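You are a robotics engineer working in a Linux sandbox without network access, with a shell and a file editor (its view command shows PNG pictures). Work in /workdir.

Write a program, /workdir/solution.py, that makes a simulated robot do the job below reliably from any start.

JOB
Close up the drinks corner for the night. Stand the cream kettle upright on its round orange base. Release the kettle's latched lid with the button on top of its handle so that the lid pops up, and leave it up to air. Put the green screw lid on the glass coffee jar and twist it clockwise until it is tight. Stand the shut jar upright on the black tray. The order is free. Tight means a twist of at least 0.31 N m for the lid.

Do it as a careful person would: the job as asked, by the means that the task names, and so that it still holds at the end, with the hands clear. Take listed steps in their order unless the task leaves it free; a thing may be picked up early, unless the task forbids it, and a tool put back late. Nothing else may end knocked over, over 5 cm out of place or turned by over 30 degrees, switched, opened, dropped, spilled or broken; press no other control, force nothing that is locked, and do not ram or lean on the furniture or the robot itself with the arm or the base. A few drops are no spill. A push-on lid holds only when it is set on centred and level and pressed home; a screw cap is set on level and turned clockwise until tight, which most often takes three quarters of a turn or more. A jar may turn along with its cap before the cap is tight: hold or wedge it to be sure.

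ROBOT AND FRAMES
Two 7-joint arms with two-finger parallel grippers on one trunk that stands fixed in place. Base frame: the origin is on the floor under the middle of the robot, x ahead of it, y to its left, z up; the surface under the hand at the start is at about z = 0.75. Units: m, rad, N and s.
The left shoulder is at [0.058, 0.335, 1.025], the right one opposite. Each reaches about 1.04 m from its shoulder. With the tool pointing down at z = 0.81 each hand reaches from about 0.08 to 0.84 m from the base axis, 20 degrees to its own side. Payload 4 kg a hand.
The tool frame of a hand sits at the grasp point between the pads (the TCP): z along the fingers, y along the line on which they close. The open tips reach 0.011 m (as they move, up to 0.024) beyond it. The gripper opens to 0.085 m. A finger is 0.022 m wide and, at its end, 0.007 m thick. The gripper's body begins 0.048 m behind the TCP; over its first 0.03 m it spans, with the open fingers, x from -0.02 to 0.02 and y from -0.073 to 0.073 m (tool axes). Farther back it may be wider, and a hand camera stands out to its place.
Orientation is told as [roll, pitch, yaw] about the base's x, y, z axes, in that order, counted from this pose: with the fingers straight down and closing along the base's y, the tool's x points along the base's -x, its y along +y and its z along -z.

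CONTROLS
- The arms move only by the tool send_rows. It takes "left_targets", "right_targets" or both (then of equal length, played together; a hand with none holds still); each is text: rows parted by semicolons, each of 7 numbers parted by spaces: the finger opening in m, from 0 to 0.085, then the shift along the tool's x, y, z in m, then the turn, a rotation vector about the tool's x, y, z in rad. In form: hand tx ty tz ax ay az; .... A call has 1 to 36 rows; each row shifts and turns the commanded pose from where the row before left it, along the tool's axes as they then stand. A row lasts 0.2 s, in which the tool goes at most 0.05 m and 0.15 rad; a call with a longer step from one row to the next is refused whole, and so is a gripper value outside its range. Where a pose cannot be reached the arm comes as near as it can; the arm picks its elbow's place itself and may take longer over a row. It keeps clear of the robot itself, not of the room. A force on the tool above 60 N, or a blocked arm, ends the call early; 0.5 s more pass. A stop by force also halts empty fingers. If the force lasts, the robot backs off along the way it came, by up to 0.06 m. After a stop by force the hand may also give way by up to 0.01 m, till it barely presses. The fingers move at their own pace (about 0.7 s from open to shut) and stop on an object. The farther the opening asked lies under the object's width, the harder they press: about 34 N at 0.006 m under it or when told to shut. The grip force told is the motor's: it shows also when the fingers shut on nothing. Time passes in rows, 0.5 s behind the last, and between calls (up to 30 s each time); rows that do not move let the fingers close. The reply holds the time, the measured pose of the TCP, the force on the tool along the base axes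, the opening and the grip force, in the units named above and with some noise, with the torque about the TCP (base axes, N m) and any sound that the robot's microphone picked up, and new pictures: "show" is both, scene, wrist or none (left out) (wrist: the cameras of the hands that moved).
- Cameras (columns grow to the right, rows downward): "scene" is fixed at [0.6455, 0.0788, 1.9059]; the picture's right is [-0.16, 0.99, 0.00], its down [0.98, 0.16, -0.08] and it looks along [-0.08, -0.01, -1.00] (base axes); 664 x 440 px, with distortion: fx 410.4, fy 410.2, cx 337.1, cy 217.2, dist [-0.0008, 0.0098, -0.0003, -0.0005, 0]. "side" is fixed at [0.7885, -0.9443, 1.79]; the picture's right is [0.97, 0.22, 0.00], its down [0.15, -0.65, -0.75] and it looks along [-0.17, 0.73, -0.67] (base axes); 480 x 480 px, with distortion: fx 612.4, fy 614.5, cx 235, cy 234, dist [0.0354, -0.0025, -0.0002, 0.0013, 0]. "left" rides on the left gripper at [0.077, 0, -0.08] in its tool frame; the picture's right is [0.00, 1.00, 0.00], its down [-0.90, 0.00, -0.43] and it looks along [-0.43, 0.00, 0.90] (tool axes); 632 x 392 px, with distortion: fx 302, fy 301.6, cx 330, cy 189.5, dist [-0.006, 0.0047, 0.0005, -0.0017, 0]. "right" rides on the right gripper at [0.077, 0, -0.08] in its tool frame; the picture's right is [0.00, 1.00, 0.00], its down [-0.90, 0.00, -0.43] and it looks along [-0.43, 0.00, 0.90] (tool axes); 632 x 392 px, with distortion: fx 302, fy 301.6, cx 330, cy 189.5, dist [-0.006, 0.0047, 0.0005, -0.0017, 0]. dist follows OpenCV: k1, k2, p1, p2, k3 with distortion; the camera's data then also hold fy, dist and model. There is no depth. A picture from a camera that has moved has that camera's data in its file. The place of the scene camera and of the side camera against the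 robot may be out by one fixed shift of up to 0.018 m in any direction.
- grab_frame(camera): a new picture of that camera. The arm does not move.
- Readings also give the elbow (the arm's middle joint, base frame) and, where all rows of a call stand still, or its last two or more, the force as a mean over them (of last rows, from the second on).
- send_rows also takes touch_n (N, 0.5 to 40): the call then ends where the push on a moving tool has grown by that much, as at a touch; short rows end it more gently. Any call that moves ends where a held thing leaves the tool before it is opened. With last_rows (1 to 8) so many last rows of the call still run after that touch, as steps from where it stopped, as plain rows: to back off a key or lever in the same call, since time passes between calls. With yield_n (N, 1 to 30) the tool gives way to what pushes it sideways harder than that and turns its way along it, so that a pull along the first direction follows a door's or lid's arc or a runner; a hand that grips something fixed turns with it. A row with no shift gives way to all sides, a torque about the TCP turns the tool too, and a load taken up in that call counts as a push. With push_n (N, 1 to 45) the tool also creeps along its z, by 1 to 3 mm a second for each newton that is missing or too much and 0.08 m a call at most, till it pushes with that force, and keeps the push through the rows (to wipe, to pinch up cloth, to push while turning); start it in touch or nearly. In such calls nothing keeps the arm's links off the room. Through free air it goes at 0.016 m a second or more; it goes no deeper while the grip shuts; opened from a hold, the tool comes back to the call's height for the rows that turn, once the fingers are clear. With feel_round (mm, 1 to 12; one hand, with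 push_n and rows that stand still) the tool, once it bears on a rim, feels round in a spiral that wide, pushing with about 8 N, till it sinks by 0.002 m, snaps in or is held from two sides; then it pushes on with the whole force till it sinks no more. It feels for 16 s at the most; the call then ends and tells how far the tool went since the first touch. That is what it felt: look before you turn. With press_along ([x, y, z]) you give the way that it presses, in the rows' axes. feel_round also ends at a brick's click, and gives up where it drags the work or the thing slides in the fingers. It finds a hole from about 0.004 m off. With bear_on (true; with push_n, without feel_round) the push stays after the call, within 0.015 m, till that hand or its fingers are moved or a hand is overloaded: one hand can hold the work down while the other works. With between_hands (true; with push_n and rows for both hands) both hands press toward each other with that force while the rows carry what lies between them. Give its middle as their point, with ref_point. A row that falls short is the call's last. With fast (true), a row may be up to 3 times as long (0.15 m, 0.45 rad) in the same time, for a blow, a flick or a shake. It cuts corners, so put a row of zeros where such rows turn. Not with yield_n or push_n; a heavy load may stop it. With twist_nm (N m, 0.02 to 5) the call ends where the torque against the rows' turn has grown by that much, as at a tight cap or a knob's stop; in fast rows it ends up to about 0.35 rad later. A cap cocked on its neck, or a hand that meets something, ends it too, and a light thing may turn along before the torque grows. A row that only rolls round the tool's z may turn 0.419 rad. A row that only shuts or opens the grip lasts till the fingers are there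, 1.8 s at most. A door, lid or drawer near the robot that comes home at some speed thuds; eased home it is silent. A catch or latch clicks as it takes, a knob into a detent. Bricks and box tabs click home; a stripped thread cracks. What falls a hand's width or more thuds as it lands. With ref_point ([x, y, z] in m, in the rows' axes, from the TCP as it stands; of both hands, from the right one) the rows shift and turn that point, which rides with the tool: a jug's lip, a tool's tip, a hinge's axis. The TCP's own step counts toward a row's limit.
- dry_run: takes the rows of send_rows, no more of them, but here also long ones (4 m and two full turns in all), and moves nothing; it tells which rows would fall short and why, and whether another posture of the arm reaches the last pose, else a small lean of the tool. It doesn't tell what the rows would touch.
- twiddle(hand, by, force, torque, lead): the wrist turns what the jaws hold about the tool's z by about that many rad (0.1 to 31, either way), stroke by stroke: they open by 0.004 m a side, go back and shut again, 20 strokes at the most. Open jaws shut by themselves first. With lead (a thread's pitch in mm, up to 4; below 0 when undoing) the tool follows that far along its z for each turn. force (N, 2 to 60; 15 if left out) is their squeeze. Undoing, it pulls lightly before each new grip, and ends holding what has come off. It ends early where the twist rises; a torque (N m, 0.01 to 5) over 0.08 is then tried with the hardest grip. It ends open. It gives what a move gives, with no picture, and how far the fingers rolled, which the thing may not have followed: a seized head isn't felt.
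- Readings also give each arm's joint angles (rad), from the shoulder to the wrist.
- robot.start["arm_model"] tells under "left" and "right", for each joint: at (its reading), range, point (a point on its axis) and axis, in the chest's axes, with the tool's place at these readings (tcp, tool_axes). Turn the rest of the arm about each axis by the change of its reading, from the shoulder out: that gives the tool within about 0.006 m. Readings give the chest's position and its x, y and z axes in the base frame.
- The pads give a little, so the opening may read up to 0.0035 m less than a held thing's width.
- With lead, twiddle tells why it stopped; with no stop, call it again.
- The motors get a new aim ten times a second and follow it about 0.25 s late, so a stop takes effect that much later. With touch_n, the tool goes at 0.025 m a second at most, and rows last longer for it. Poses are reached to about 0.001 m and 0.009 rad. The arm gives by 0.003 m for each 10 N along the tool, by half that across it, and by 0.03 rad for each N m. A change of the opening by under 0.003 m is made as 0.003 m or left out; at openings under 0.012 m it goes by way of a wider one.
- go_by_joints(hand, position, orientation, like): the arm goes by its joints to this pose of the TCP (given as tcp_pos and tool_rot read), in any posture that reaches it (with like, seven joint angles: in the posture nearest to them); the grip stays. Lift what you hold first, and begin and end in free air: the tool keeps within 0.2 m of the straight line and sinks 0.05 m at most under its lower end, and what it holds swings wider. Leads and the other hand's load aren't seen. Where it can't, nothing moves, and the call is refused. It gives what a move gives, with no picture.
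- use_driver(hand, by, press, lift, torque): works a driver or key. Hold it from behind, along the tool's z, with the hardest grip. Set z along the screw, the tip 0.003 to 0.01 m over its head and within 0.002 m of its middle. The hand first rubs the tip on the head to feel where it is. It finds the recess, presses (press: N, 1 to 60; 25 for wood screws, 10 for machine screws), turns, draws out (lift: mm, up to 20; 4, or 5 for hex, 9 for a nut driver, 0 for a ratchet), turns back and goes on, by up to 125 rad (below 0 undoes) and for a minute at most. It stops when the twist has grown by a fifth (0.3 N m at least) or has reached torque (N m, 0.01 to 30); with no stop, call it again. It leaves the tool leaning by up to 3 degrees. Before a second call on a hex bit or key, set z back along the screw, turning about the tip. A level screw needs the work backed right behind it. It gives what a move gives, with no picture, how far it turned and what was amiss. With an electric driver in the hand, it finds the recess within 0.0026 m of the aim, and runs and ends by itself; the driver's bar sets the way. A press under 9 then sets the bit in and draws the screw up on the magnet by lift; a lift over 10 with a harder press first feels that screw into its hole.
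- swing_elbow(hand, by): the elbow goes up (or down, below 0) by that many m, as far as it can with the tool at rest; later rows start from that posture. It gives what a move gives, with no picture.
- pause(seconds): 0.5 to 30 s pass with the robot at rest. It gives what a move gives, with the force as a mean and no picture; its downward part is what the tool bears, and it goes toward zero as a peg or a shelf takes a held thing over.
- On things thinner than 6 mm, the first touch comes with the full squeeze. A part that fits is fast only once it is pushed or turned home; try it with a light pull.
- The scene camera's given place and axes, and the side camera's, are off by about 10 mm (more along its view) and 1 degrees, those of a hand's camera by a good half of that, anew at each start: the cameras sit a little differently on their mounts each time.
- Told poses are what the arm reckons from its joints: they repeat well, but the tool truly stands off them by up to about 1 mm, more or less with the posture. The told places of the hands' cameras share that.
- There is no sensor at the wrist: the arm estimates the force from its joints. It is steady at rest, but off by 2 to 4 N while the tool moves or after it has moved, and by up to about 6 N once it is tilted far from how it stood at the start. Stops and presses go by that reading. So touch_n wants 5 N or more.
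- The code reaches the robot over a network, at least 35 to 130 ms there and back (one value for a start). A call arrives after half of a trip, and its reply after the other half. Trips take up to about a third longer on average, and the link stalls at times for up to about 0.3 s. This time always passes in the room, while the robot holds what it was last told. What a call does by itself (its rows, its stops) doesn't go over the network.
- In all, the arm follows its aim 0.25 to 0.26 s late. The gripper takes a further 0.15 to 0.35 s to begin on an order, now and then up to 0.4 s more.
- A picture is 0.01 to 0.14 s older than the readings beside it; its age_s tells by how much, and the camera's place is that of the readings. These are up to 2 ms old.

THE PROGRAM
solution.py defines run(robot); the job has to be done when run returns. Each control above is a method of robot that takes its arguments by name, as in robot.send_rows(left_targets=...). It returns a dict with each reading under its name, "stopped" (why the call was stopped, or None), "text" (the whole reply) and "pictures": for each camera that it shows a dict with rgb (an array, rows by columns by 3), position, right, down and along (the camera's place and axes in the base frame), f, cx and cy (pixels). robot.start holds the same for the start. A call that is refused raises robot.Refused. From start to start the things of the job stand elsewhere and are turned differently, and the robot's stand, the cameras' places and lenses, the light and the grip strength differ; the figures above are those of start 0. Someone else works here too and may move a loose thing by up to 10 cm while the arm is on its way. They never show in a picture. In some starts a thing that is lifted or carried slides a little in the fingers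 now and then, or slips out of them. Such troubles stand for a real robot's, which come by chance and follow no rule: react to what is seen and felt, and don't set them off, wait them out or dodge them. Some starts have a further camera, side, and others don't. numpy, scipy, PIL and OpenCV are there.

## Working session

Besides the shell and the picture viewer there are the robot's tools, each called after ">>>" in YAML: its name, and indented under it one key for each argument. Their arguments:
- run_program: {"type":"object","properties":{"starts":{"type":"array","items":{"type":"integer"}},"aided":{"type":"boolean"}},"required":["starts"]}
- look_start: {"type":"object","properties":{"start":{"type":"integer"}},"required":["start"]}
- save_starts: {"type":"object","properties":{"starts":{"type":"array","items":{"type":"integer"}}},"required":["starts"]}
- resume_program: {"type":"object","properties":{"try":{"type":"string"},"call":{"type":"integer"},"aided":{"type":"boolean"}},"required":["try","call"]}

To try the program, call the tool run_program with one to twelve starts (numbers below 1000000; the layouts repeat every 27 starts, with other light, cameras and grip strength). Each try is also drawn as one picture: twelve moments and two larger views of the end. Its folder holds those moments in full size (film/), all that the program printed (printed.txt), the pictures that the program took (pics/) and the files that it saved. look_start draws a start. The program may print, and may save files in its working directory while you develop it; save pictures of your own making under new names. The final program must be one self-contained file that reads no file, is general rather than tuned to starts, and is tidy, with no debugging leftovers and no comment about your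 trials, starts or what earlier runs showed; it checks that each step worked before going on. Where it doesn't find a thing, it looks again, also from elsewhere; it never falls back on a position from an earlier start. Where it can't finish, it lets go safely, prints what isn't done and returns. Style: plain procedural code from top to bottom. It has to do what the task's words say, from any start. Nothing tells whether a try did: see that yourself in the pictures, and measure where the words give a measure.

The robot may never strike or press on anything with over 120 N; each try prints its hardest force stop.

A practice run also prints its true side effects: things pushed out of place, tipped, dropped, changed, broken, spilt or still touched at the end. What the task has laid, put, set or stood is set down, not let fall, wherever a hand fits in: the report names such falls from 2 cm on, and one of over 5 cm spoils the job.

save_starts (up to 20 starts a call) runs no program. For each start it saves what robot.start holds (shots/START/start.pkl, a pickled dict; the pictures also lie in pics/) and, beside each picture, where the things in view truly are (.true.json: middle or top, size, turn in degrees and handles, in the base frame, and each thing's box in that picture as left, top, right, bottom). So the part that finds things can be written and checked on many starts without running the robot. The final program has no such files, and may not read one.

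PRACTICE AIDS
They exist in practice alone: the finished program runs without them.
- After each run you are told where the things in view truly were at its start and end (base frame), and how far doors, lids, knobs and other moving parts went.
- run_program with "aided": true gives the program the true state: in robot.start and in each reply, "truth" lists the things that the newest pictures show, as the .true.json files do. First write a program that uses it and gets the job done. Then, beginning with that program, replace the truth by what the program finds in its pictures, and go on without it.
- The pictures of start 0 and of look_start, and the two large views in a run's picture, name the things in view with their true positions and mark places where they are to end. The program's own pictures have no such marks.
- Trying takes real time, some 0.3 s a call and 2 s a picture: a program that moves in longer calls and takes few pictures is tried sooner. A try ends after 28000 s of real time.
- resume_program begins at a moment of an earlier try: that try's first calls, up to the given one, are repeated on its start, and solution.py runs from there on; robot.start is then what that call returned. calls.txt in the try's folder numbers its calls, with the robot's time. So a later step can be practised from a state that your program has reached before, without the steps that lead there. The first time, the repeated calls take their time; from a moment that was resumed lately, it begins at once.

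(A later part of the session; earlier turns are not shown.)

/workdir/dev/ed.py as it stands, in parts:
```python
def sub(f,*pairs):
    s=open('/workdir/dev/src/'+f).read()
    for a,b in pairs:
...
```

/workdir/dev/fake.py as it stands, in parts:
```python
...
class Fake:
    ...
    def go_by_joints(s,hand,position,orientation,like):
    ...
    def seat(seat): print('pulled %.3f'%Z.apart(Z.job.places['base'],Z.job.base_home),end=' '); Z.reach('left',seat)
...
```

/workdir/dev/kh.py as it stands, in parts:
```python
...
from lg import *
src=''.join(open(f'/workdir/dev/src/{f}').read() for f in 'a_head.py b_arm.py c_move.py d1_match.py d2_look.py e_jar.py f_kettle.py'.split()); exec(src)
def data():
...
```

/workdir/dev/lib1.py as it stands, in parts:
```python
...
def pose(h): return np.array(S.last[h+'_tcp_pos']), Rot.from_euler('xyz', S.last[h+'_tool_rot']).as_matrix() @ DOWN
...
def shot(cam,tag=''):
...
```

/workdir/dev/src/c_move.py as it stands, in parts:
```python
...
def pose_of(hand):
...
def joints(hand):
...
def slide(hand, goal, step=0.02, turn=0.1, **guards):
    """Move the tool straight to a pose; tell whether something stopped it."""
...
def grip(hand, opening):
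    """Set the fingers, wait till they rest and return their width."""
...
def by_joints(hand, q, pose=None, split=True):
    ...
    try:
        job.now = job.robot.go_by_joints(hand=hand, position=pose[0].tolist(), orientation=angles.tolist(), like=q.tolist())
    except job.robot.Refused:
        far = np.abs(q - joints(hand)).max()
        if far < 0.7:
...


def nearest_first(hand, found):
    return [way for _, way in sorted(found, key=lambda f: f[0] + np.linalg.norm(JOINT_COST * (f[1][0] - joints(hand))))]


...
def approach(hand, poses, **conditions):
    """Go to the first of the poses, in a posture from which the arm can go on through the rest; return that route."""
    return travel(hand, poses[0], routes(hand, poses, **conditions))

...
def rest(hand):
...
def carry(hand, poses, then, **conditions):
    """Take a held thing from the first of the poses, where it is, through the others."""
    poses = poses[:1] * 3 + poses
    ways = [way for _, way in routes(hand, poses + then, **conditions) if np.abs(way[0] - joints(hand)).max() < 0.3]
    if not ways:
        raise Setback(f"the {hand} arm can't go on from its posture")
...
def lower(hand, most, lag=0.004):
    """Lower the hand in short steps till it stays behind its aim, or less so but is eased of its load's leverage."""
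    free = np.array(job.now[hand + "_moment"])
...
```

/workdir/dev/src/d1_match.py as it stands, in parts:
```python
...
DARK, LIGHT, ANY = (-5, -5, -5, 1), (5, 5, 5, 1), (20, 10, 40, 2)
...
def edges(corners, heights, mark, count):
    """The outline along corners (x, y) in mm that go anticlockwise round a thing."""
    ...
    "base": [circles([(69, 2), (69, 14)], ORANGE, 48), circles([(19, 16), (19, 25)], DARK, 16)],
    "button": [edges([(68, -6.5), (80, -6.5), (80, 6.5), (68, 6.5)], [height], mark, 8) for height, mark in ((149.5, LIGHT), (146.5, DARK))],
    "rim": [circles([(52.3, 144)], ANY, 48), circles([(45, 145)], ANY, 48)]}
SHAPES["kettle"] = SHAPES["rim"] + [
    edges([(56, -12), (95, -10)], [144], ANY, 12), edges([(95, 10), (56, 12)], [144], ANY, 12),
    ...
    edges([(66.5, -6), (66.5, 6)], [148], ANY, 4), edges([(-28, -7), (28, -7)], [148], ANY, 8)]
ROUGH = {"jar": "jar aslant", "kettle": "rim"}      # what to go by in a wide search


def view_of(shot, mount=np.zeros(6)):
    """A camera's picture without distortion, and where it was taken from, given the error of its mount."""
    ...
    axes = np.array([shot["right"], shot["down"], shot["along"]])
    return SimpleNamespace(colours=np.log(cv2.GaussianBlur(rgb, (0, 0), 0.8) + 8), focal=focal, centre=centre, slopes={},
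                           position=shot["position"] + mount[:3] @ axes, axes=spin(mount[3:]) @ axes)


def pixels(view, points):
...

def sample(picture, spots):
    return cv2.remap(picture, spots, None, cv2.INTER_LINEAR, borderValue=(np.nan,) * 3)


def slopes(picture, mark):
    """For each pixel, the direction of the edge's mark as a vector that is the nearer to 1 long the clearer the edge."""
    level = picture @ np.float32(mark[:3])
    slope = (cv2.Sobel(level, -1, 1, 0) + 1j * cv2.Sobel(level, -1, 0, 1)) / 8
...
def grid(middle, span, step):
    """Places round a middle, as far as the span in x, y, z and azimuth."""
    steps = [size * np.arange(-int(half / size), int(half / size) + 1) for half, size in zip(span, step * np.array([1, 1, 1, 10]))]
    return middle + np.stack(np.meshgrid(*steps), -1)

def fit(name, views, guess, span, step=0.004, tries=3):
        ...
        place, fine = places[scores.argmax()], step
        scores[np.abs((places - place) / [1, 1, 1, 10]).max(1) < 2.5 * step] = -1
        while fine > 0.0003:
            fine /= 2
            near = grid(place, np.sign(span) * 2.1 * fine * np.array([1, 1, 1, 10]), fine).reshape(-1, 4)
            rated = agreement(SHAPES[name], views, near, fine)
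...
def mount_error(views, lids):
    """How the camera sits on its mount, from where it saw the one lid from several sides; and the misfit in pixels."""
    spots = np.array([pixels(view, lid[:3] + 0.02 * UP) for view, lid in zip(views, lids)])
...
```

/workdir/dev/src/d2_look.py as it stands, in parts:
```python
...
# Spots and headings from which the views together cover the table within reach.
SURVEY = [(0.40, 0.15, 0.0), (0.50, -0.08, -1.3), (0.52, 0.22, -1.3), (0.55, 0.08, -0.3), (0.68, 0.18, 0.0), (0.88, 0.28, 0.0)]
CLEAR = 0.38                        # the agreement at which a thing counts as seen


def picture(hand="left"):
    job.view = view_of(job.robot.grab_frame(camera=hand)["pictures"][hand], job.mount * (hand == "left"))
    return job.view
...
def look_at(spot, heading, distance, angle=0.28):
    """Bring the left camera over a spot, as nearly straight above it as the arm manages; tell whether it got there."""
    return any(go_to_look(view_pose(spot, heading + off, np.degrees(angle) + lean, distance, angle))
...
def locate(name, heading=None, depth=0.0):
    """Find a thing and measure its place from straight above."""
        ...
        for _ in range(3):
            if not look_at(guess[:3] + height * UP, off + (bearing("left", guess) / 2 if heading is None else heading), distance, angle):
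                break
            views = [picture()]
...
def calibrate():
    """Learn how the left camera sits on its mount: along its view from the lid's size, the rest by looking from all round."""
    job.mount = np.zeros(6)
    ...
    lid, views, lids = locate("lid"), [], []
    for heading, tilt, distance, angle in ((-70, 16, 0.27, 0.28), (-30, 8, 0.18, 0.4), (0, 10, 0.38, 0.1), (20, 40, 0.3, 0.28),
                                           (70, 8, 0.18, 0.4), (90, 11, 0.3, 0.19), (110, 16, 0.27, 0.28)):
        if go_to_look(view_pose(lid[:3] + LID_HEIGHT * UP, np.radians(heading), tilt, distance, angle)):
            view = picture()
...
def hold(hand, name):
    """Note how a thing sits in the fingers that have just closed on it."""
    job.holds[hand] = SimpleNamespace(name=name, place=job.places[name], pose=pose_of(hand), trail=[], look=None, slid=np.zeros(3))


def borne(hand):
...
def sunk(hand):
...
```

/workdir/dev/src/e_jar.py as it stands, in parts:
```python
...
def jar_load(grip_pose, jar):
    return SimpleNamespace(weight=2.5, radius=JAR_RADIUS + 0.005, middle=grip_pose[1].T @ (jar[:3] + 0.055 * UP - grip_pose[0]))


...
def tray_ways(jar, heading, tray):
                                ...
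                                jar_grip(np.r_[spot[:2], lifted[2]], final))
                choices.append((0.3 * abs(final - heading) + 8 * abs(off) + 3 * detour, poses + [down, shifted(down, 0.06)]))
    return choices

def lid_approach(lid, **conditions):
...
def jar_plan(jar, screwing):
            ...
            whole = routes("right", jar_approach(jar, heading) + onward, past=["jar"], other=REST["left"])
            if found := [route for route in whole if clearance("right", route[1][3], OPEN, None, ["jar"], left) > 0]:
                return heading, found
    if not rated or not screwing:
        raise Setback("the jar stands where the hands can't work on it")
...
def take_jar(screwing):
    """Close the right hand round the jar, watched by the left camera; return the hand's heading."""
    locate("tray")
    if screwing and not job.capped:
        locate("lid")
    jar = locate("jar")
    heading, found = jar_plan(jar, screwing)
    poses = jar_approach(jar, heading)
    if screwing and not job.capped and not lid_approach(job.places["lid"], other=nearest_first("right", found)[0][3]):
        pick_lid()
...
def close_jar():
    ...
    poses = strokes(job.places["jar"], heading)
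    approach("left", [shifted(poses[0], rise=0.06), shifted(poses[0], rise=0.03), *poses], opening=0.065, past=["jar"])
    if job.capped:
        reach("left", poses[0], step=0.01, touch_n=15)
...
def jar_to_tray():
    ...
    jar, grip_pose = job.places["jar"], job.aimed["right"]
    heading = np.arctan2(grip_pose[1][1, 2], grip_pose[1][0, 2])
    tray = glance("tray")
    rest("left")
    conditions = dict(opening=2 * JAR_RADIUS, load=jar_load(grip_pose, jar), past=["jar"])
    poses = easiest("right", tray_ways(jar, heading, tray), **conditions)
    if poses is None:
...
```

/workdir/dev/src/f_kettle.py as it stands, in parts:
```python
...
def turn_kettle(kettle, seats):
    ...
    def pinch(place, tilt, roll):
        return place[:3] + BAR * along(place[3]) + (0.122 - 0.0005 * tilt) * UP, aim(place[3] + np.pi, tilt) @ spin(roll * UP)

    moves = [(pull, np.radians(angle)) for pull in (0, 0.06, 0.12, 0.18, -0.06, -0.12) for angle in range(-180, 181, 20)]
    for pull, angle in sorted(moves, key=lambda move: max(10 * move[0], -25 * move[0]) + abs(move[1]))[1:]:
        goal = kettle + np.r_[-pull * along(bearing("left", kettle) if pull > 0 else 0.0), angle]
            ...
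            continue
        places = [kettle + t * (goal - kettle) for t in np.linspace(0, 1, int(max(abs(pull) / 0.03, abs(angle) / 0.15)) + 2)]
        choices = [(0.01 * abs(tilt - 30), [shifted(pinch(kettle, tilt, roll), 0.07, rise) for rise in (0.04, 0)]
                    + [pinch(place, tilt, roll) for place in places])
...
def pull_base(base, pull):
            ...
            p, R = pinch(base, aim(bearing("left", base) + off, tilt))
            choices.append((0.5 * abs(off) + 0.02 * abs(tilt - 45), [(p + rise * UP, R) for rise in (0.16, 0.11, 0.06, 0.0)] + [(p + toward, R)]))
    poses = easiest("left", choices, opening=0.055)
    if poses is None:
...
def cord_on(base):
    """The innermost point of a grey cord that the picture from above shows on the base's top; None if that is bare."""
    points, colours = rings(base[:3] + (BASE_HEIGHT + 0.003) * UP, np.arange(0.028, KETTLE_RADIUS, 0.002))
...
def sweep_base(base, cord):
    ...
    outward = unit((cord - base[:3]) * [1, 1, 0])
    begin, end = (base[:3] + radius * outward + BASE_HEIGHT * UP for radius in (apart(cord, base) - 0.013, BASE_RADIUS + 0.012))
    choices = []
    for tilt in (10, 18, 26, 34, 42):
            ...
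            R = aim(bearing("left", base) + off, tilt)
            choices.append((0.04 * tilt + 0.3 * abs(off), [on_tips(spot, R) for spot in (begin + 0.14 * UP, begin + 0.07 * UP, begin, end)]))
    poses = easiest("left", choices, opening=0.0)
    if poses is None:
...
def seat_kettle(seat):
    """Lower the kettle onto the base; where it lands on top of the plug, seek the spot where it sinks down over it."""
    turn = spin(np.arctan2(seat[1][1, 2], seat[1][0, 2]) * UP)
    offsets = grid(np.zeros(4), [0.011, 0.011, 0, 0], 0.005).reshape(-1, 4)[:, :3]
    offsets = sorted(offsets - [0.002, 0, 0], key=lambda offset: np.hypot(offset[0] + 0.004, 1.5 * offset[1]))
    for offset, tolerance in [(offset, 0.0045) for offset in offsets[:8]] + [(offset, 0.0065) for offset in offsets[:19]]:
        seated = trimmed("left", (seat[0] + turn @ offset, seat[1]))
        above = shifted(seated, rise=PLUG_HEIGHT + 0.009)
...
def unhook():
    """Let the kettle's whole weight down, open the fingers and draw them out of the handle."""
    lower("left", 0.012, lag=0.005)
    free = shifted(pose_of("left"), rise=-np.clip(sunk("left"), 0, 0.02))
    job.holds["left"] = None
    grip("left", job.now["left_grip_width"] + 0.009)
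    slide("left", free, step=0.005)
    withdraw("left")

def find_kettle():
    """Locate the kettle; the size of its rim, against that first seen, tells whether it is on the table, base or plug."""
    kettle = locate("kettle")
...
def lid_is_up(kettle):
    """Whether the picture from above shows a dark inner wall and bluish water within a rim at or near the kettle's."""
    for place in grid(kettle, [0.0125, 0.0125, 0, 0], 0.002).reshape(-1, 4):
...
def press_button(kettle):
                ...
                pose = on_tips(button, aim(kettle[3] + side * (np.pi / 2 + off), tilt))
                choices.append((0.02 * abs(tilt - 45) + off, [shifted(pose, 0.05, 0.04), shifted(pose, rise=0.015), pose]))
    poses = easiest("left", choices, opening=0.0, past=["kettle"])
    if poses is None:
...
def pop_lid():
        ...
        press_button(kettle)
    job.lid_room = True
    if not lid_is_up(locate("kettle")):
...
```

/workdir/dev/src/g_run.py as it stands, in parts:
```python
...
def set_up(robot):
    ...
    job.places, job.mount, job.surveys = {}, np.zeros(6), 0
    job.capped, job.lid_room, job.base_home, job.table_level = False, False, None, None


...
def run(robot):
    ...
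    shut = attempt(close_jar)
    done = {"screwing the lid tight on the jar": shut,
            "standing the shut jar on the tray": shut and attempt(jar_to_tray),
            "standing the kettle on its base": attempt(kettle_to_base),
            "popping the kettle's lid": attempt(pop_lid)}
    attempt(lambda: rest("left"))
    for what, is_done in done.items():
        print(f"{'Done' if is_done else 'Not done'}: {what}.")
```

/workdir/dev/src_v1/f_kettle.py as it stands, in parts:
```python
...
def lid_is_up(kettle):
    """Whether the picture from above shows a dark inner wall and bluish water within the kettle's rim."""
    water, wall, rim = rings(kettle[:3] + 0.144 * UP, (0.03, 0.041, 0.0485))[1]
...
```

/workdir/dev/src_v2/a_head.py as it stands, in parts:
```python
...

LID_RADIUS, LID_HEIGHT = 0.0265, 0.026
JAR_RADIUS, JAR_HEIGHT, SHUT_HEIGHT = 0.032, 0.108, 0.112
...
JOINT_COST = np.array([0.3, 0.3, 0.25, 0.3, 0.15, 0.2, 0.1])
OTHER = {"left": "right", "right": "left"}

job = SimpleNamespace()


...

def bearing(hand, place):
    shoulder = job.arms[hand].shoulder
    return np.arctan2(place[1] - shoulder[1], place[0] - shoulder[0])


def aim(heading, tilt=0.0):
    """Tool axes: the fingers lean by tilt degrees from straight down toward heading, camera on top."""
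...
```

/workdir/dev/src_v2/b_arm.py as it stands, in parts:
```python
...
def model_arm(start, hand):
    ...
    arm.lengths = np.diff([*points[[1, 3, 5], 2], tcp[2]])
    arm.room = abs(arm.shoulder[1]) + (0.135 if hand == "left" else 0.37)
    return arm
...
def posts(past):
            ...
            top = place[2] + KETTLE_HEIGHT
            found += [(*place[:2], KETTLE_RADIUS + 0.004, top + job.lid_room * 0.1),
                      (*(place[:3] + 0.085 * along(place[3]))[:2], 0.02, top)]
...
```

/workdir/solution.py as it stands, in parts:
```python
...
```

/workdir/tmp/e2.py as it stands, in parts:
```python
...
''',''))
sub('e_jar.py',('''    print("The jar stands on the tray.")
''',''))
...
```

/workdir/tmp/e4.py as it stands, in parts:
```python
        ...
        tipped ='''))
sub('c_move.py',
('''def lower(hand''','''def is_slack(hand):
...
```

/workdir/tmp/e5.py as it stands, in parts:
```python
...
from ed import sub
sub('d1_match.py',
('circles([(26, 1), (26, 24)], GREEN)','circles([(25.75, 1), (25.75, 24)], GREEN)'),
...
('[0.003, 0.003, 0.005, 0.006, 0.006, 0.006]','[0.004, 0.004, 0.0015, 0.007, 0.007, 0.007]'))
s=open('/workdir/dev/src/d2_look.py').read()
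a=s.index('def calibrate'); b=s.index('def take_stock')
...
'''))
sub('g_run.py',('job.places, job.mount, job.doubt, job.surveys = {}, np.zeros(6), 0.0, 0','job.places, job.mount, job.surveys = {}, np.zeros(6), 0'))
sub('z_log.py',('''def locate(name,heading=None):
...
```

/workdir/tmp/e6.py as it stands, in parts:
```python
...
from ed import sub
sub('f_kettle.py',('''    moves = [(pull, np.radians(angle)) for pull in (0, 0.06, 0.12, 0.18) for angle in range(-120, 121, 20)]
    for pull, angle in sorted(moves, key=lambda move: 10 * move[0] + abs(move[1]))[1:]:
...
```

```bash
cd /workdir && cp -r dev/src dev/src_v3 && cat > tmp/ed_a.py <<'EOF'
import sys; sys.path.insert(0,'/workdir/dev')
from ed import sub
sub('a_head.py',
('''OTHER = {"left": "right", "right": "left"}
''','''SIDE_ROOM = {"left": 0.135, "right": 0.37}      # how far outside its shoulder an arm may swing: the wall is on the left
OTHER = {"left": "right", "right": "left"}
'''),
('''job = SimpleNamespace()
''','''job = SimpleNamespace()             # what is known so far; set_up fills it
'''),
('''def aim(heading, tilt=0.0):''','''def heading_of(R):
    """The azimuth toward which leaning fingers point."""
    return np.arctan2(R[1, 2], R[0, 2])


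def aim(heading, tilt=0.0):'''),
('''def bearing(hand, place):
''','''def bearing(hand, place):
    """The azimuth of a place as seen from the shoulder."""
'''))
sub('b_arm.py',
('(0.135 if hand == "left" else 0.37)','SIDE_ROOM[hand]'),
('job.lid_room * 0.1','0.1 * job.popped'))
sub('c_move.py',
('''        job.now = job.robot.go_by_joints(hand=hand, position=pose[0].tolist(), orientation=angles.tolist(), like=q.tolist())
''','''        job.now = job.robot.go_by_joints(hand=hand, position=pose[0].tolist(), orientation=angles.tolist(),
                                         like=q.tolist())
'''),
('''    return [way for _, way in sorted(found, key=lambda f: f[0] + np.linalg.norm(JOINT_COST * (f[1][0] - joints(hand))))]
''','''    """The routes found, sorted by their strain and the way to their beginning."""
    costs = [strain + np.linalg.norm(JOINT_COST * (way[0] - joints(hand))) for strain, way in found]
    return [found[i][1] for i in np.argsort(costs, kind="stable")]
'''),
('''    """Go to the first of the poses, in a posture from which the arm can go on through the rest; return that route."""''',
 '''    """Go to the first pose, in a posture from which the arm can go on through the rest; return that route."""'''),
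('''    ways = [way for _, way in routes(hand, poses + then, **conditions) if np.abs(way[0] - joints(hand)).max() < 0.3]
''','''    found = routes(hand, poses + then, **conditions)
    ways = [way for _, way in found if np.abs(way[0] - joints(hand)).max() < 0.3]
'''),
('''    """Take a held thing from the first of the poses, where it is, through the others."""''',
 '''    """Take a held thing from the first pose, where it is, through the others, ready for those that come then."""'''),
('''    """Lower the hand in short steps till it stays behind its aim, or less so but is eased of its load's leverage."""''',
 '''    """Lower the hand in short steps till it lags behind its aim or is eased of its load's leverage."""'''))
sub('d1_match.py',
('''    "button": [edges([(68, -6.5), (80, -6.5), (80, 6.5), (68, 6.5)], [height], mark, 8) for height, mark in ((149.5, LIGHT), (146.5, DARK))],
''','''    "button": [edges([(68, -6.5), (80, -6.5), (80, 6.5), (68, 6.5)], [height], mark, 8)
               for height, mark in ((149.5, LIGHT), (146.5, DARK))],
'''),
('''    return SimpleNamespace(colours=np.log(cv2.GaussianBlur(rgb, (0, 0), 0.8) + 8), focal=focal, centre=centre, slopes={},
                           position=shot["position"] + mount[:3] @ axes, axes=spin(mount[3:]) @ axes)
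''','''    return SimpleNamespace(colours=np.log(cv2.GaussianBlur(rgb, (0, 0), 0.8) + 8), focal=focal, centre=centre,
                           position=shot["position"] + mount[:3] @ axes, axes=spin(mount[3:]) @ axes, slopes={})
'''),
('def view_of(shot, mount=np.zeros(6)):','def view_of(shot, mount):'),
('''    """For each pixel, the direction of the edge's mark as a vector that is the nearer to 1 long the clearer the edge."""''',
 '''    """For each pixel, the direction of the edge's mark, as a vector that is up to 1 long on a clear edge."""'''),
('''    steps = [size * np.arange(-int(half / size), int(half / size) + 1) for half, size in zip(span, step * np.array([1, 1, 1, 10]))]
''','''    steps = [size * np.arange(-int(half / size), int(half / size) + 1) for half, size in zip(span, step * SCALE)]
'''),
('np.abs((places - place) / [1, 1, 1, 10])','np.abs((places - place) / SCALE)'),
('2.1 * fine * np.array([1, 1, 1, 10])','2.1 * fine * SCALE'),
('''ROUGH = {"jar": "jar aslant", "kettle": "rim"}      # what to go by in a wide search
''','''ROUGH = {"jar": "jar aslant", "kettle": "rim"}      # what to go by in a wide search
SCALE = np.array([1, 1, 1, 10])                     # of search steps in x, y, z and azimuth
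'''),
('''    """How the camera sits on its mount, from where it saw the one lid from several sides; and the misfit in pixels."""''',
 '''    """How the camera sits on its mount, from where it saw the lid from several sides; and the misfit in pixels."""'''))
sub('d2_look.py',
('''SURVEY = [(0.40, 0.15, 0.0), (0.50, -0.08, -1.3), (0.52, 0.22, -1.3), (0.55, 0.08, -0.3), (0.68, 0.18, 0.0), (0.88, 0.28, 0.0)]
''','''SURVEY = [(0.40, 0.15, 0.0), (0.50, -0.08, -1.3), (0.52, 0.22, -1.3),
          (0.55, 0.08, -0.3), (0.68, 0.18, 0.0), (0.88, 0.28, 0.0)]
# Heading, tilt (degrees), distance and angle of the looks at the lid that show how the camera is mounted.
ALL_ROUND = [(-70, 16, 0.27, 0.28), (-30, 8, 0.18, 0.4), (0, 10, 0.38, 0.1), (20, 40, 0.3, 0.28),
             (70, 8, 0.18, 0.4), (90, 11, 0.3, 0.19), (110, 16, 0.27, 0.28)]
'''),
('''    for heading, tilt, distance, angle in ((-70, 16, 0.27, 0.28), (-30, 8, 0.18, 0.4), (0, 10, 0.38, 0.1), (20, 40, 0.3, 0.28),
                                           (70, 8, 0.18, 0.4), (90, 11, 0.3, 0.19), (110, 16, 0.27, 0.28)):
''','''    for heading, tilt, distance, angle in ALL_ROUND:
'''),
('''    """Bring the left camera over a spot, as nearly straight above it as the arm manages; tell whether it got there."""''',
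 '''    """Bring the left camera as nearly straight over a spot as the arm manages; tell whether it got there."""'''),
('''            if not look_at(guess[:3] + height * UP, off + (bearing("left", guess) / 2 if heading is None else heading), distance, angle):
''','''            toward = bearing("left", guess) / 2 if heading is None else heading
            if not look_at(guess[:3] + height * UP, toward + off, distance, angle):
'''),
('''    """Learn how the left camera sits on its mount: along its view from the lid's size, the rest by looking from all round."""''',
 '''    """Learn how the left camera sits on its mount: along its view from the lid's size, the rest from all round."""'''),
('''    job.holds[hand] = SimpleNamespace(name=name, place=job.places[name], pose=pose_of(hand), trail=[], look=None, slid=np.zeros(3))
''','''    job.holds[hand] = SimpleNamespace(name=name, place=job.places[name], pose=pose_of(hand),
                                      trail=[], look=None, slid=np.zeros(3))
'''))
sub('e_jar.py',
('''    return SimpleNamespace(weight=2.5, radius=JAR_RADIUS + 0.005, middle=grip_pose[1].T @ (jar[:3] + 0.055 * UP - grip_pose[0]))
''','''    p, R = grip_pose
    return SimpleNamespace(weight=2.5, radius=JAR_RADIUS + 0.005, middle=R.T @ (jar[:3] + 0.055 * UP - p))
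'''),
('''                choices.append((0.3 * abs(final - heading) + 8 * abs(off) + 3 * detour, poses + [down, shifted(down, 0.06)]))
''','''                penalty = 0.3 * abs(final - heading) + 8 * abs(off) + 3 * detour
                choices.append((penalty, poses + [down, shifted(down, 0.06)]))
'''),
('''            if found := [route for route in whole if clearance("right", route[1][3], OPEN, None, ["jar"], left) > 0]:
                return heading, found
''','''            found = [route for route in whole if clearance("right", route[1][3], OPEN, past=["jar"], other=left) > 0]
            if found:
                return heading, found
'''),
('''    locate("tray")
    if screwing and not job.capped:
        locate("lid")
''','''    needs_lid = screwing and not job.capped
    locate("tray")
    if needs_lid:
        locate("lid")
'''),
('''    if screwing and not job.capped and not lid_approach(''','''    if needs_lid and not lid_approach('''),
('''    approach("left", [shifted(poses[0], rise=0.06), shifted(poses[0], rise=0.03), *poses], opening=0.065, past=["jar"])
''','''    approach("left", [shifted(poses[0], rise=rise) for rise in (0.06, 0.03)] + poses, opening=0.065, past=["jar"])
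'''),
('''    heading = np.arctan2(grip_pose[1][1, 2], grip_pose[1][0, 2])
''',''),
('tray_ways(jar, heading, tray), **conditions)','tray_ways(jar, heading_of(grip_pose[1]), tray), **conditions)'))
sub('f_kettle.py',
('''        return place[:3] + BAR * along(place[3]) + (0.122 - 0.0005 * tilt) * UP, aim(place[3] + np.pi, tilt) @ spin(roll * UP)

    moves = [(pull, np.radians(angle)) for pull in (0, 0.06, 0.12, 0.18, -0.06, -0.12) for angle in range(-180, 181, 20)]
''','''        spot = place[:3] + BAR * along(place[3]) + (0.122 - 0.0005 * tilt) * UP
        return spot, aim(place[3] + np.pi, tilt) @ spin(roll * UP)

    moves = [(pull, np.radians(a)) for pull in (0, 0.06, 0.12, 0.18, -0.06, -0.12) for a in range(-180, 181, 20)]
'''),
('''        places = [kettle + t * (goal - kettle) for t in np.linspace(0, 1, int(max(abs(pull) / 0.03, abs(angle) / 0.15)) + 2)]
''','''        places = np.linspace(kettle, goal, int(max(abs(pull) / 0.03, abs(angle) / 0.15)) + 2)
'''),
('''            choices.append((0.5 * abs(off) + 0.02 * abs(tilt - 45), [(p + rise * UP, R) for rise in (0.16, 0.11, 0.06, 0.0)] + [(p + toward, R)]))
''','''            poses = [(p + rise * UP, R) for rise in (0.16, 0.11, 0.06, 0.0)] + [(p + toward, R)]
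            choices.append((0.5 * abs(off) + 0.02 * abs(tilt - 45), poses))
'''),
('''    """The innermost point of a grey cord that the picture from above shows on the base's top; None if that is bare."""''',
 '''    """The innermost point of a grey cord that the picture from above shows on the base; None if that is bare."""'''),
('''    begin, end = (base[:3] + radius * outward + BASE_HEIGHT * UP for radius in (apart(cord, base) - 0.013, BASE_RADIUS + 0.012))
''','''    top = base[:3] + BASE_HEIGHT * UP
    begin, end = top + (apart(cord, base) - 0.013) * outward, top + (BASE_RADIUS + 0.012) * outward
'''),
('''            choices.append((0.04 * tilt + 0.3 * abs(off), [on_tips(spot, R) for spot in (begin + 0.14 * UP, begin + 0.07 * UP, begin, end)]))
''','''            poses = [on_tips(spot, R) for spot in (begin + 0.14 * UP, begin + 0.07 * UP, begin, end)]
            choices.append((0.04 * tilt + 0.3 * abs(off), poses))
'''),
('''    """Lower the kettle onto the base; where it lands on top of the plug, seek the spot where it sinks down over it."""
    turn = spin(np.arctan2(seat[1][1, 2], seat[1][0, 2]) * UP)
''','''    """Lower the kettle onto the base; where it lands on top of the plug, seek the spot where it sinks over it."""
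    turn = spin(heading_of(seat[1]) * UP)
'''),
('''    for offset, tolerance in [(offset, 0.0045) for offset in offsets[:8]] + [(offset, 0.0065) for offset in offsets[:19]]:
''','''    for offset, tolerance in zip(offsets[:8] + offsets[:19], [0.0045] * 8 + [0.0065] * 19):
'''),
('''    """Let the kettle's whole weight down, open the fingers and draw them out of the handle."""
    lower("left", 0.012, lag=0.005)
    free = shifted(pose_of("left"), rise=-np.clip(sunk("left"), 0, 0.02))
    job.holds["left"] = None
    grip("left", job.now["left_grip_width"] + 0.009)
    slide("left", free, step=0.005)
''','''    """Let the kettle's whole weight down, open the fingers and draw them out of the handle as they went in."""
    lower("left", 0.012, lag=0.005)
    p, R = shifted(pose_of("left"), rise=-np.clip(sunk("left"), 0, 0.02))
    first, job.holds["left"] = job.holds["left"].pose[1], None
    grip("left", max(job.now["left_grip_width"], HANDLE_WIDTH - 0.001) + 0.009)
    slide("left", (p, spin((heading_of(R) - heading_of(first)) * UP) @ first), step=0.005, turn=0.04)
'''),
('''    """Locate the kettle; the size of its rim, against that first seen, tells whether it is on the table, base or plug."""''',
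 '''    """Locate the kettle; its rim's size, against that first seen, tells if it is on the table, base or plug."""'''),
('''    """Whether the picture from above shows a dark inner wall and bluish water within a rim at or near the kettle's."""''',
 '''    """Whether the picture from above shows a dark inner wall and bluish water within the kettle's rim."""'''),
('''                choices.append((0.02 * abs(tilt - 45) + off, [shifted(pose, 0.05, 0.04), shifted(pose, rise=0.015), pose]))
''','''                poses = [shifted(pose, 0.05, 0.04), shifted(pose, rise=0.015), pose]
                choices.append((0.02 * abs(tilt - 45) + off, poses))
'''),
('job.lid_room = True','job.popped = True'))
sub('g_run.py',
('''    job.capped, job.lid_room, job.base_home, job.table_level = False, False, None, None
''','''    job.capped, job.popped, job.base_home, job.table_level = False, False, None, None
'''),
('''    done = {"screwing the lid tight on the jar": shut,
            "standing the shut jar on the tray": shut and attempt(jar_to_tray),
            "standing the kettle on its base": attempt(kettle_to_base),
            "popping the kettle's lid": attempt(pop_lid)}
    attempt(lambda: rest("left"))
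    for what, is_done in done.items():
        print(f"{'Done' if is_done else 'Not done'}: {what}.")
''','''    on_tray = shut and attempt(jar_to_tray)
    on_base = attempt(kettle_to_base)
    aired = attempt(pop_lid)
    if on_base and apart(job.places["kettle"], job.places["base"]) > 0.04:
        on_base = attempt(kettle_to_base)
    attempt(lambda: rest("left"))
    for done, what in ((shut, "screwing the lid tight on the jar"), (on_tray, "standing the shut jar on the tray"),
                       (on_base, "standing the kettle on its base"), (aired, "popping the kettle's lid")):
        print(f"{'Done' if done else 'Not done'}: {what}.")
'''))
EOF
python3 tmp/ed_a.py && dev/mk.sh && awk 'length>120 {print FILENAME": "FNR": "length}' dev/src/[a-g]*_*.py; python3 -m pyflakes solution.py; grep -n "lid_room\|view_of(" dev/*.py dev/src/*.py | grep -v "^dev/e\|^dev/k" | head -20; cat dev/fake.py
```

```text
dev/cal2.py:24:        v=Z.view_of(e['pic']); p,s=Z.search('lid',[v],e['places']['lid'],0.024); p,s=fit('lid',[v],p,[.016,.016,.03,0])
dev/cal2.py:31:            v=Z.view_of(e['pic']); g=np.r_[t[:2],0.75,t[2] if len(t)>2 else 0]; p,s=Z.search(n,[v],g,0.016); p,s=fit(n,[v],p,[.008,.008,.03,0])
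dev/fl.py:12:        v=Z.view_of(e['pic'],e['mount'])
dev/lu.py:13:        e=L[i]; v=Z.view_of(e['pic'],e['mount']); Z.job.view=v
dev/mck.py:14:        try: Z.rest('right'); Z.kettle_to_base(); Z.job.lid_room=False; Z.press_button(Z.job.places['kettle'])
dev/rr.py:10:    seen.add(r[4:]); V=[Z.view_of(e['pic']) for e in L[:6] if e['tag']=='survey']
dev/vis.py:18:    V=[Z.view_of(L[i]['pic']) for i in I]; g=truth(L,I[0],'lid'); F=[Z.fit('lid',[v],g,0.02*XY) for v in V]
dev/vis.py:35:            n=w[1]; g=truth(L,i,n); v=Z.view_of(e['pic'],m)
dev/src/d1_match.py:42:def view_of(shot, mount):
dev/src/d2_look.py:16:    job.view = view_of(job.robot.grab_frame(camera=hand)["pictures"][hand], job.mount * (hand == "left"))
"""Kinematic stand-in to test planning on all layouts."""
import sys,pickle,time,traceback,numpy as np
sys.path.insert(0,'/workdir')
import solution as Z
LAY=pickle.load(open('/workdir/tmp/lay.pkl','rb'))
class Fake:
    class Refused(Exception): pass
    def __init__(s,n,lay=None):
        s.start=pickle.load(open(f'/workdir/shots/{n}/start.pkl','rb')); s.st=dict(s.start); s.L=lay or LAY[n%27]
        s.arm={h:Z.model_arm(s.start,h) for h in Z.OTHER}; s.q={h:np.array(s.start[h+'_joint angles']) for h in Z.OTHER}; s.turn=0; s.t=0; s.calls=0; s.worst=9; s.sing=9
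    def out(s,stopped=None):
        s.calls+=1; r=dict(s.st); r['stopped']=stopped; r['clock']=s.t
        for h in Z.OTHER:
            p,R,_,_=Z.chain(s.arm[h],s.q[h]); r[h+'_tcp_pos']=p[0]; r[h+'_tool_rot']=Z.Rotation.from_matrix(R[0]@Z.DOWN).as_euler('xyz'); r[h+'_joint angles']=s.q[h]
        return r
    def ik(s,h,q,p,R):
        for _ in range(4):
            tp,tR,P,W=Z.chain(s.arm[h],q); J=np.concatenate([np.cross(W[0],tp[0]-P[0]),W[0]],1).T
            e=np.r_[p-tp[0],Z.turn_of(R@tR[0].T)]; q=q+J.T@np.linalg.solve(J@J.T+1e-5*np.eye(6),e)
        return q
    def go_by_joints(s,hand,position,orientation,like):
        q=s.ik(hand,np.array(like),np.array(position),Z.Rotation.from_euler('xyz',orientation).as_matrix()@Z.DOWN); s.t+=0.7+2.5*np.abs(q-s.q[hand]).max(); s.q[hand]=q; return s.out()
    def send_rows(s,**k):
        h='left' if 'left_targets' in k else 'right'; p,R=(v[0] for v in Z.chain(s.arm[h],s.q[h])[:2]); stop=None
        for row in k[h+'_targets'].split(';'):
            v=np.array(row.split(),float); assert np.linalg.norm(v[1:4])<=0.05 and np.linalg.norm(v[4:])<=0.15
            if h=='left' and v[0]==0 and Z.job.holds['right'] and p[2]<0.875: s.turn+=v[6]
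            if 'twist_nm' in k and s.turn>4.8: stop='twist'; break
            if k.get('touch_n')==7 and h=='right' and Z.borne(h)[2]+p[2]-Z.pose_of(h)[0][2]<0.757: break
            p=p+R@v[1:4]; R=R@Z.spin(v[4:]); s.q[h]=s.ik(h,s.q[h],p,R); s.t+=0.2
            q=s.q[h]; sl=np.minimum(q-s.arm[h].range[:,0],s.arm[h].range[:,1]-q).min()
            if sl<0.04 or abs(q[5])<0.12: print('!row',h,sys._getframe(3).f_code.co_name,sys._getframe(4).f_code.co_name,np.round(q,2),end=' ')
        held=Z.job.holds[h] and Z.job.holds[h].name; w=v[0]
        if held=='lid' or (w==0 and h=='left' and p[2]<0.87 and Z.job.lid_stage): w=max(w,0.053)
        elif h=='right': w=max(w,0.064)
        elif w==0: w=0.02
        s.st[h+'_grip_width']=w; s.st[h+'_grasp_force']=20
        s.st['left_wrist_force']=[0,0,-14*(held=='kettle')]
        if k.get('touch_n')==7: stop='touch'
        return s.out(stop)
    def grab_frame(s,camera): return {}
def patch(F):
    Z.job.lid_stage=True
    def stock():
        print('sv',len(Z.survey()),end=' ')
        for n in Z.VIEWS: v=F.L[n]; Z.job.places[n]=np.r_[v[:2],0.75,v[2] if len(v)>2 else 0]
        Z.locate('jar')
    Z.take_stock=stock; Z.picture=lambda hand='left': None; Z.search=lambda n,v,g,s,d=0: (g,1.0); Z.confirm=lambda n: None; Z.find_kettle=lambda: Z.locate("kettle")
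    Z.mount_error=lambda v,l: (print('cal',len(v),end=' '),(np.zeros(6),0))[1]; Z.sunk=lambda h: 0.0; Z.lid_is_up=lambda k: True; Z.cord_on=lambda b: None; Z.lower=lambda *a,**k: True; Z.check_grip=lambda *a: None; Z.trimmed=lambda h,p,strict=True: p
    def seat(seat): print('pulled %.3f'%Z.apart(Z.job.places['base'],Z.job.base_home),end=' '); Z.reach('left',seat)
    Z.seat_kettle=seat; Z.twist_on_lid=lambda: max(0,F.turn-4.6)*5
    def attempt(step):
        try: step()
        except Z.Setback as e: print('FAIL %s @ %s'%(e,[f.name for f in traceback.extract_tb(e.__traceback__)][1:]),end=' '); raise
        return True
    Z.attempt=attempt
for n in ('turn_kettle','pull_base'):
    def g(*a,f=getattr(Z,n),n=n): print(n,end=' '); return f(*a)
    setattr(Z,n,g)
if __name__=='__main__':
  import io,contextlib,re
  for n in (map(int,sys.argv[1].split(',')) if len(sys.argv)>1 else range(27)):
    F=Fake(n); patch(F); t=time.time(); o=io.StringIO()
    with contextlib.suppress(Z.Setback), contextlib.redirect_stdout(o): Z.run(F)
    print(n,'%ds %d calls cpu %.0f'%(F.t,F.calls,time.time()-t),re.sub(r'The .*\n','',o.getvalue()).replace('\n',' ')[:300],flush=True)
python3.13: No module named pyflakes
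```

```bash
cd /workdir && cat > dev/lint.py <<'EOF'
import ast,builtins,symtable,re
src=open('/workdir/solution.py').read(); T=ast.parse(src)
top=symtable.symtable(src,'s','exec')
glob={s.get_name() for s in top.get_symbols() if s.is_assigned() or s.is_imported() or s.is_namespace()}
loads=[n.id for n in ast.walk(T) if isinstance(n,ast.Name) and isinstance(n.ctx,ast.Load)]
print('unused globals',[g for g in glob if g not in loads and g!='run'])
def walk(t):
    for s in t.get_symbols():
        if s.is_global() and s.is_referenced() and s.get_name() not in glob and not hasattr(builtins,s.get_name()): print('undefined',t.get_name(),s.get_name())
    for c in t.get_children(): walk(c)
walk(top)
for f in [n for n in T.body if isinstance(n,ast.FunctionDef)]:
    L={n.id for n in ast.walk(f) if isinstance(n,ast.Name) and isinstance(n.ctx,ast.Load)}
    S={n.id for n in ast.walk(f) if isinstance(n,ast.Name) and isinstance(n.ctx,ast.Store)}|{a.arg for a in f.args.args}
    if (u:=S-L-{'_'}): print('unused in',f.name,u)
    if (u:=S&glob-{'_'}): print('shadows in',f.name,u)
print('job attrs',{a:len(re.findall(r'job\.'+a+r'\b',src)) for a in set(re.findall(r'job\.(\w+)',src))})
EOF
python3 dev/lint.py; sed -i 's/lid_room/popped/' dev/mck.py; nproc; (for g in 0,1,2,3,4,5,6 7,8,9,10,11,12,13 14,15,16,17,18,19,20 21,22,23,24,25,26; do OMP_NUM_THREADS=1 python3 dev/fake.py $g > tmp/fake_$g.txt 2>&1 & done; wait); cat tmp/fake_0,* tmp/fake_7,* tmp/fake_14,* tmp/fake_21,* | sed 's/Done: [^.]*\. //g' | cut -c1-200
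```

```text
unused globals ['LID_RADIUS']
shadows in circles {'height', 'mark'}
shadows in edges {'height', 'mark'}
shadows in sample {'picture'}
shadows in slopes {'picture', 'mark'}
shadows in agreement {'mark'}
shadows in locate {'height'}
shadows in glance {'height'}
shadows in seat_kettle {'height'}
job attrs {'capped': 6, 'table_level': 4, 'popped': 3, 'view': 6, 'places': 31, 'mount': 6, 'opening': 5, 'surveys': 3, 'base_home': 6, 'random': 3, 'holds': 23, 'arms': 9, 'robot': 8, 'now': 22, 'aimed': 27}
2
0 268s 131 calls cpu 11 sv 6 cal 7 pulled 0.000 
1 243s 120 calls cpu 11 sv 6 cal 7 pulled 0.000 
2 248s 125 calls cpu 12 sv 6 cal 6 pull_base pulled 0.025 
3 296s 145 calls cpu 12 sv 6 cal 7 turn_kettle pulled 0.000 
4 294s 150 calls cpu 10 sv 6 cal 7 turn_kettle pulled 0.000 
5 316s 162 calls cpu 9 sv 6 cal 7 turn_kettle pulled 0.000 
6 266s 141 calls cpu 6 sv 6 cal 6 turn_kettle pulled 0.000 
7 264s 136 calls cpu 11 sv 6 cal 7 pulled 0.000 
8 271s 145 calls cpu 11 sv 6 cal 7 turn_kettle pulled 0.000 
9 265s 132 calls cpu 10 sv 6 cal 7 pulled 0.000 
10 241s 113 calls cpu 9 sv 6 cal 7 pulled 0.000 
11 314s 153 calls cpu 11 sv 6 cal 6 turn_kettle pulled 0.000 
12 232s 117 calls cpu 9 sv 6 cal 7 pulled 0.000 
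13 282s 130 calls cpu 6 sv 6 cal 6 pulled 0.000 
14 222s 117 calls cpu 10 sv 6 cal 6 pulled 0.000 
15 250s 127 calls cpu 12 sv 6 cal 7 pulled 0.000 
16 253s 125 calls cpu 10 sv 6 cal 7 pulled 0.000 
17 324s 158 calls cpu 12 sv 6 cal 7 turn_kettle pulled 0.000 
18 280s 148 calls cpu 13 sv 6 cal 7 turn_kettle pulled 0.000 
19 240s 120 calls cpu 9 sv 6 cal 7 pulled 0.000 
20 281s 138 calls cpu 5 sv 6 cal 7 turn_kettle pulled 0.000 
21 273s 143 calls cpu 10 sv 6 cal 6 pulled 0.000 
22 250s 124 calls cpu 9 sv 6 cal 6 pulled 0.000 
23 262s 134 calls cpu 13 sv 6 cal 7 turn_kettle pulled 0.000 
24 286s 154 calls cpu 12 sv 6 cal 7 turn_kettle pull_base pulled 0.035 
25 218s 111 calls cpu 6 sv 6 cal 7 pulled 0.000 
26 298s 146 calls cpu 8 sv 6 cal 7 turn_kettle pulled 0.000 
```

```bash
cd /workdir && python3 - <<'EOF'
import sys; sys.path.insert(0,'dev')
from ed import sub
sub('a_head.py',('LID_RADIUS, LID_HEIGHT = 0.0265, 0.026','LID_HEIGHT = 0.026'))
sub('d1_match.py',('''def sample(picture, spots):
    return cv2.remap(picture,''','''def sample(image, spots):
    return cv2.remap(image,'''),('def slopes(picture, mark):','def slopes(image, mark):'),('level = picture @','level = image @'))
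EOF
dev/mk.sh z_log.py
```

```text
(no output)
```

>>> run_program:
  starts: [1104,1098,1097]

```text
start 1104: the program ran to its end; ended at 470 s after 253 calls; force stops 0; side effects: none; picture: runs/050_start1104/film.png
truly, at the start (base frame, m): electric kettle middle [0.651, 0.139, 0.824], turned -86.0 degrees; kettle base top [0.975, 0.221, 0.766], turned 32.0 degrees; kettle lid middle [0.65, 0.156, 0.896], turned to 0.0 degrees (shut 0.0, open 80.0); coffee jar middle [0.434, 0.097, 0.804], turned -141.0 degrees; tea tray top [0.483, -0.165, 0.755], turned -71.0 degrees; desk light switch rocker middle [0.18, 0.484, 1.143], turned to 7.0 degrees (shut -7.0, open 7.0); lid middle [0.47, 0.2, 0.763], turned -90.0 degrees; kettle lid button middle [0.656, 0.084, 0.898], slid to -0.0 (shut 0.0, open 0.003); mobile phone middle [0.663, 0.329, 0.755], turned -84.0 degrees; leather tray middle [0.483, -0.165, 0.761], turned -71.0 degrees
truly, at the end (base frame, m): electric kettle middle [0.935, 0.243, 0.84], turned 128.0 degrees; kettle base top [0.943, 0.228, 0.766], turned 32.0 degrees; kettle lid middle [0.915, 0.269, 0.973], turned to 80.0 degrees (shut 0.0, open 80.0); coffee jar middle [0.483, -0.166, 0.809], turned -142.0 degrees; tea tray top [0.483, -0.165, 0.755], turned -71.0 degrees; teaspoon middle [0.632, -0.678, 0.757], turned -2.0 degrees; cleaning cloth middle [0.745, -0.511, 0.755], its own corners [[0.597, -0.462, 0.751], [0.733, -0.645, 0.751], [0.876, -0.57, 0.754], [0.744, -0.392, 0.773]], 66% lying open; tea bag middle [0.597, -0.76, 0.76]; lid middle [0.483, -0.166, 0.853], turned 43.0 degrees; tea bag middle [0.66, -0.758, 0.76]; bamboo dish middle [0.66, -0.758, 0.757], turned -89.0 degrees; mobile phone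 middle [0.663, 0.329, 0.755], turned -84.0 degrees; kettle lid button middle [0.9, 0.287, 0.914], slid to -0.0 (shut 0.0, open 0.003)
truly, parts that move: kettle lid turns from 0 (shut) to 80 (open) degrees: 0 at the start, 0 to 80 on the way, 80 at the end; desk light switch rocker turns from -7 (shut) to 7 (open) degrees: 7 at the start, 7 to 7 on the way, 7 at the end; kettle lid button slides from 0 (shut) to 3 (open) mm: -0 at the start, -0 to 0.6 on the way, -0 at the end; kettle switch turns from 0 (shut) to 14 (open) degrees: -0 at the start, -0 to -0 on the way, 0 at the end; earbud case lid turns from 0 (shut) to 100 (open) degrees: -0 at the start, -0 to -0 on the way, -0 at the end; top desk drawer slides from 0 (shut) to 360 (open) mm: 0 at the start, 0 to 0 on the way, 0 at the end; middle desk drawer slides from 0 (shut) to 360 (open) mm: 0 at the start, 0 to 0 on the way, 0 at the end
sv6 dz11 cal7/0.9 MOVED tray [-17,83] 2 t112 turned286 F35/34 The lid is screwed on with 0.83 N m.
slid jar [1,-10,4] z-6 turn_kettle z-5 pull_base z-4 (4.3/0.15) low16 (6.7/0.17) z13 Done: screwing the lid tight on the jar.
Done: standing the shut jar on the tray.
Done: standing the kettle on its base.
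Done: popping the kettle's lid.

start 1098: the program ran to its end; ended at 528 s after 330 calls; force stops 0; side effects: none; picture: runs/050_start1098/film.png
truly, at the start (base frame, m): electric kettle middle [0.66, 0.182, 0.824], turned -162.0 degrees; kettle base top [0.912, 0.405, 0.766], turned -90.0 degrees; kettle lid middle [0.676, 0.187, 0.896], turned to 0.0 degrees (shut 0.0, open 80.0); coffee jar middle [0.379, 0.244, 0.804], turned -172.0 degrees; tea tray top [0.426, -0.125, 0.755], turned -174.0 degrees; desk light switch rocker middle [0.18, 0.484, 1.143], turned to 7.0 degrees (shut -7.0, open 7.0); kettle lid button middle [0.607, 0.165, 0.898], slid to -0.0 (shut 0.0, open 0.003); leather tray middle [0.426, -0.125, 0.761], turned -174.0 degrees; lid middle [0.47, 0.2, 0.763], turned -90.0 degrees; kettle switch middle [0.601, 0.163, 0.765], turned to -0.0 degrees (shut 0.0, open 14.0); mobile phone middle [0.663, 0.329, 0.755], turned -84.0 degrees
truly, at the end (base frame, m): electric kettle middle [0.916, 0.389, 0.84], turned -86.0 degrees; kettle base top [0.912, 0.405, 0.766], turned -90.0 degrees; kettle lid middle [0.918, 0.356, 0.973], turned to 80.0 degrees (shut 0.0, open 80.0); coffee jar middle [0.426, -0.124, 0.809], turned -158.0 degrees; tea tray top [0.426, -0.125, 0.755], turned -174.0 degrees; teaspoon middle [0.632, -0.678, 0.757], turned -2.0 degrees; cleaning cloth middle [0.745, -0.511, 0.755], its own corners [[0.597, -0.462, 0.751], [0.733, -0.645, 0.751], [0.876, -0.57, 0.754], [0.744, -0.392, 0.773]], 66% lying open; tea bag middle [0.597, -0.76, 0.76]; lid middle [0.426, -0.124, 0.853], turned 131.0 degrees; bamboo dish middle [0.66, -0.758, 0.757], turned -89.0 degrees; mobile phone middle [0.663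, 0.329, 0.755], turned -84.0 degrees
truly, parts that move: kettle lid turns from 0 (shut) to 80 (open) degrees: 0 at the start, 0 to 80 on the way, 80 at the end; desk light switch rocker turns from -7 (shut) to 7 (open) degrees: 7 at the start, 7 to 7 on the way, 7 at the end; kettle lid button slides from 0 (shut) to 3 (open) mm: -0 at the start, -0 to 2.9 on the way, -0 at the end; kettle switch turns from 0 (shut) to 14 (open) degrees: -0 at the start, -0 to -0 on the way, 0 at the end; earbud case lid turns from 0 (shut) to 100 (open) degrees: -0 at the start, -0 to -0 on the way, -0 at the end
sv6 dz7 MOVED jar [15,-4] 1 t58 cal7/0.5 turned270 F36/36 The lid is screwed on with 0.63 N m.
Setback: the right arm did not get where it was sent.
  at t252 pic32 ['jar_to_tray', 'carry', 'by_joints'] stopped (right hand): the held thing left the tool; the commanded pose is now the measured one
retrace low39 MOVED jar [6,14] 1 t290 REF REF REF REF REF REF REF REF REF REF REF REF REF REF REF REF REF REF REF REF REF REF z-5 turn_kettle z-4 (4.3/0.36) low15 (7.0/0.11) z11 Done: screwing the lid tight on the jar.
Done: standing the shut jar on the tray.
Done: standing the kettle on its base.
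Done: popping the kettle's lid.

start 1097: the program ran to its end; ended at 482 s after 262 calls; force stops 0; side effects: none; picture: runs/050_start1097/film.png
truly, at the start (base frame, m): electric kettle middle [0.599, 0.168, 0.824], turned 80.0 degrees; kettle base top [0.844, 0.181, 0.766], turned -79.0 degrees; kettle lid middle [0.596, 0.152, 0.896], turned to 0.0 degrees (shut 0.0, open 80.0); coffee jar middle [0.292, 0.178, 0.804], turned 124.0 degrees; tea tray top [0.356, -0.292, 0.755], turned 96.0 degrees; desk light switch rocker middle [0.13, 0.484, 1.143], turned to 7.0 degrees (shut -7.0, open 7.0); kettle lid button middle [0.609, 0.223, 0.898], slid to -0.0 (shut 0.0, open 0.003); lid middle [0.42, 0.2, 0.763], turned -90.0 degrees; leather tray middle [0.356, -0.292, 0.761], turned 96.0 degrees
truly, at the end (base frame, m): electric kettle middle [0.835, 0.193, 0.84], turned 132.0 degrees; kettle base top [0.844, 0.181, 0.766], turned -79.0 degrees; kettle lid middle [0.813, 0.218, 0.973], turned to 80.0 degrees (shut 0.0, open 80.0); coffee jar middle [0.353, -0.298, 0.809], turned 125.0 degrees; tea tray top [0.356, -0.292, 0.755], turned 96.0 degrees; lid middle [0.353, -0.298, 0.853], turned 102.0 degrees; kettle lid button middle [0.797, 0.235, 0.914], slid to -0.0 (shut 0.0, open 0.003); teaspoon middle [0.582, -0.678, 0.757], turned -2.0 degrees; cleaning cloth middle [0.695, -0.511, 0.755], its own corners [[0.547, -0.462, 0.751], [0.683, -0.645, 0.751], [0.826, -0.57, 0.754], [0.694, -0.392, 0.773]], 66% lying open; tea bag middle [0.547, -0.76, 0.76]; tea bag middle [0.61, -0.758, 0.76]; bamboo dish middle [0.61, -0.758, 0.757], turned -89.0 degrees; leather tray middle [0.356, -0.292, 0.761], turned 96.0 degrees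; mobile phone middle [0.613, 0.329, 0.755], turned -84.0 degrees; tea bag middle [0.673, -0.756, 0.76]; kettle switch middle [0.793, 0.239, 0.781], turned to 0.0 degrees (shut 0.0, open 14.0)
truly, parts that move: kettle lid turns from 0 (shut) to 80 (open) degrees: 0 at the start, 0 to 80 on the way, 80 at the end; desk light switch rocker turns from -7 (shut) to 7 (open) degrees: 7 at the start, 7 to 7 on the way, 7 at the end; kettle lid button slides from 0 (shut) to 3 (open) mm: -0 at the start, -0 to 3 on the way, -0 at the end; kettle switch turns from 0 (shut) to 14 (open) degrees: -0 at the start, -0 to -0 on the way, 0 at the end; earbud case lid turns from 0 (shut) to 100 (open) degrees: -0 at the start, -0 to -0 on the way, -0 at the end; top desk drawer slides from 0 (shut) to 360 (open) mm: 0 at the start, 0 to 0 on the way, 0 at the end
sv6 dz-2 cal7/0.9 MOVED jar [-4,3] 2 t146 turned272 F21/20 The lid is screwed on with 0.59 N m.
z-2 turn_kettle z-3 slid kettle [3,-5,-9] slid kettle [0,-1,-7] slid kettle [1,-2,-14] (3.5/0.61) low21 slid kettle [-2,2,-13] (5.4/0.41) low17 (7.8/0.05) z13 Done: screwing the lid tight on the jar.
Done: standing the shut jar on the tray.
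Done: standing the kettle on its base.
Done: popping the kettle's lid.
```

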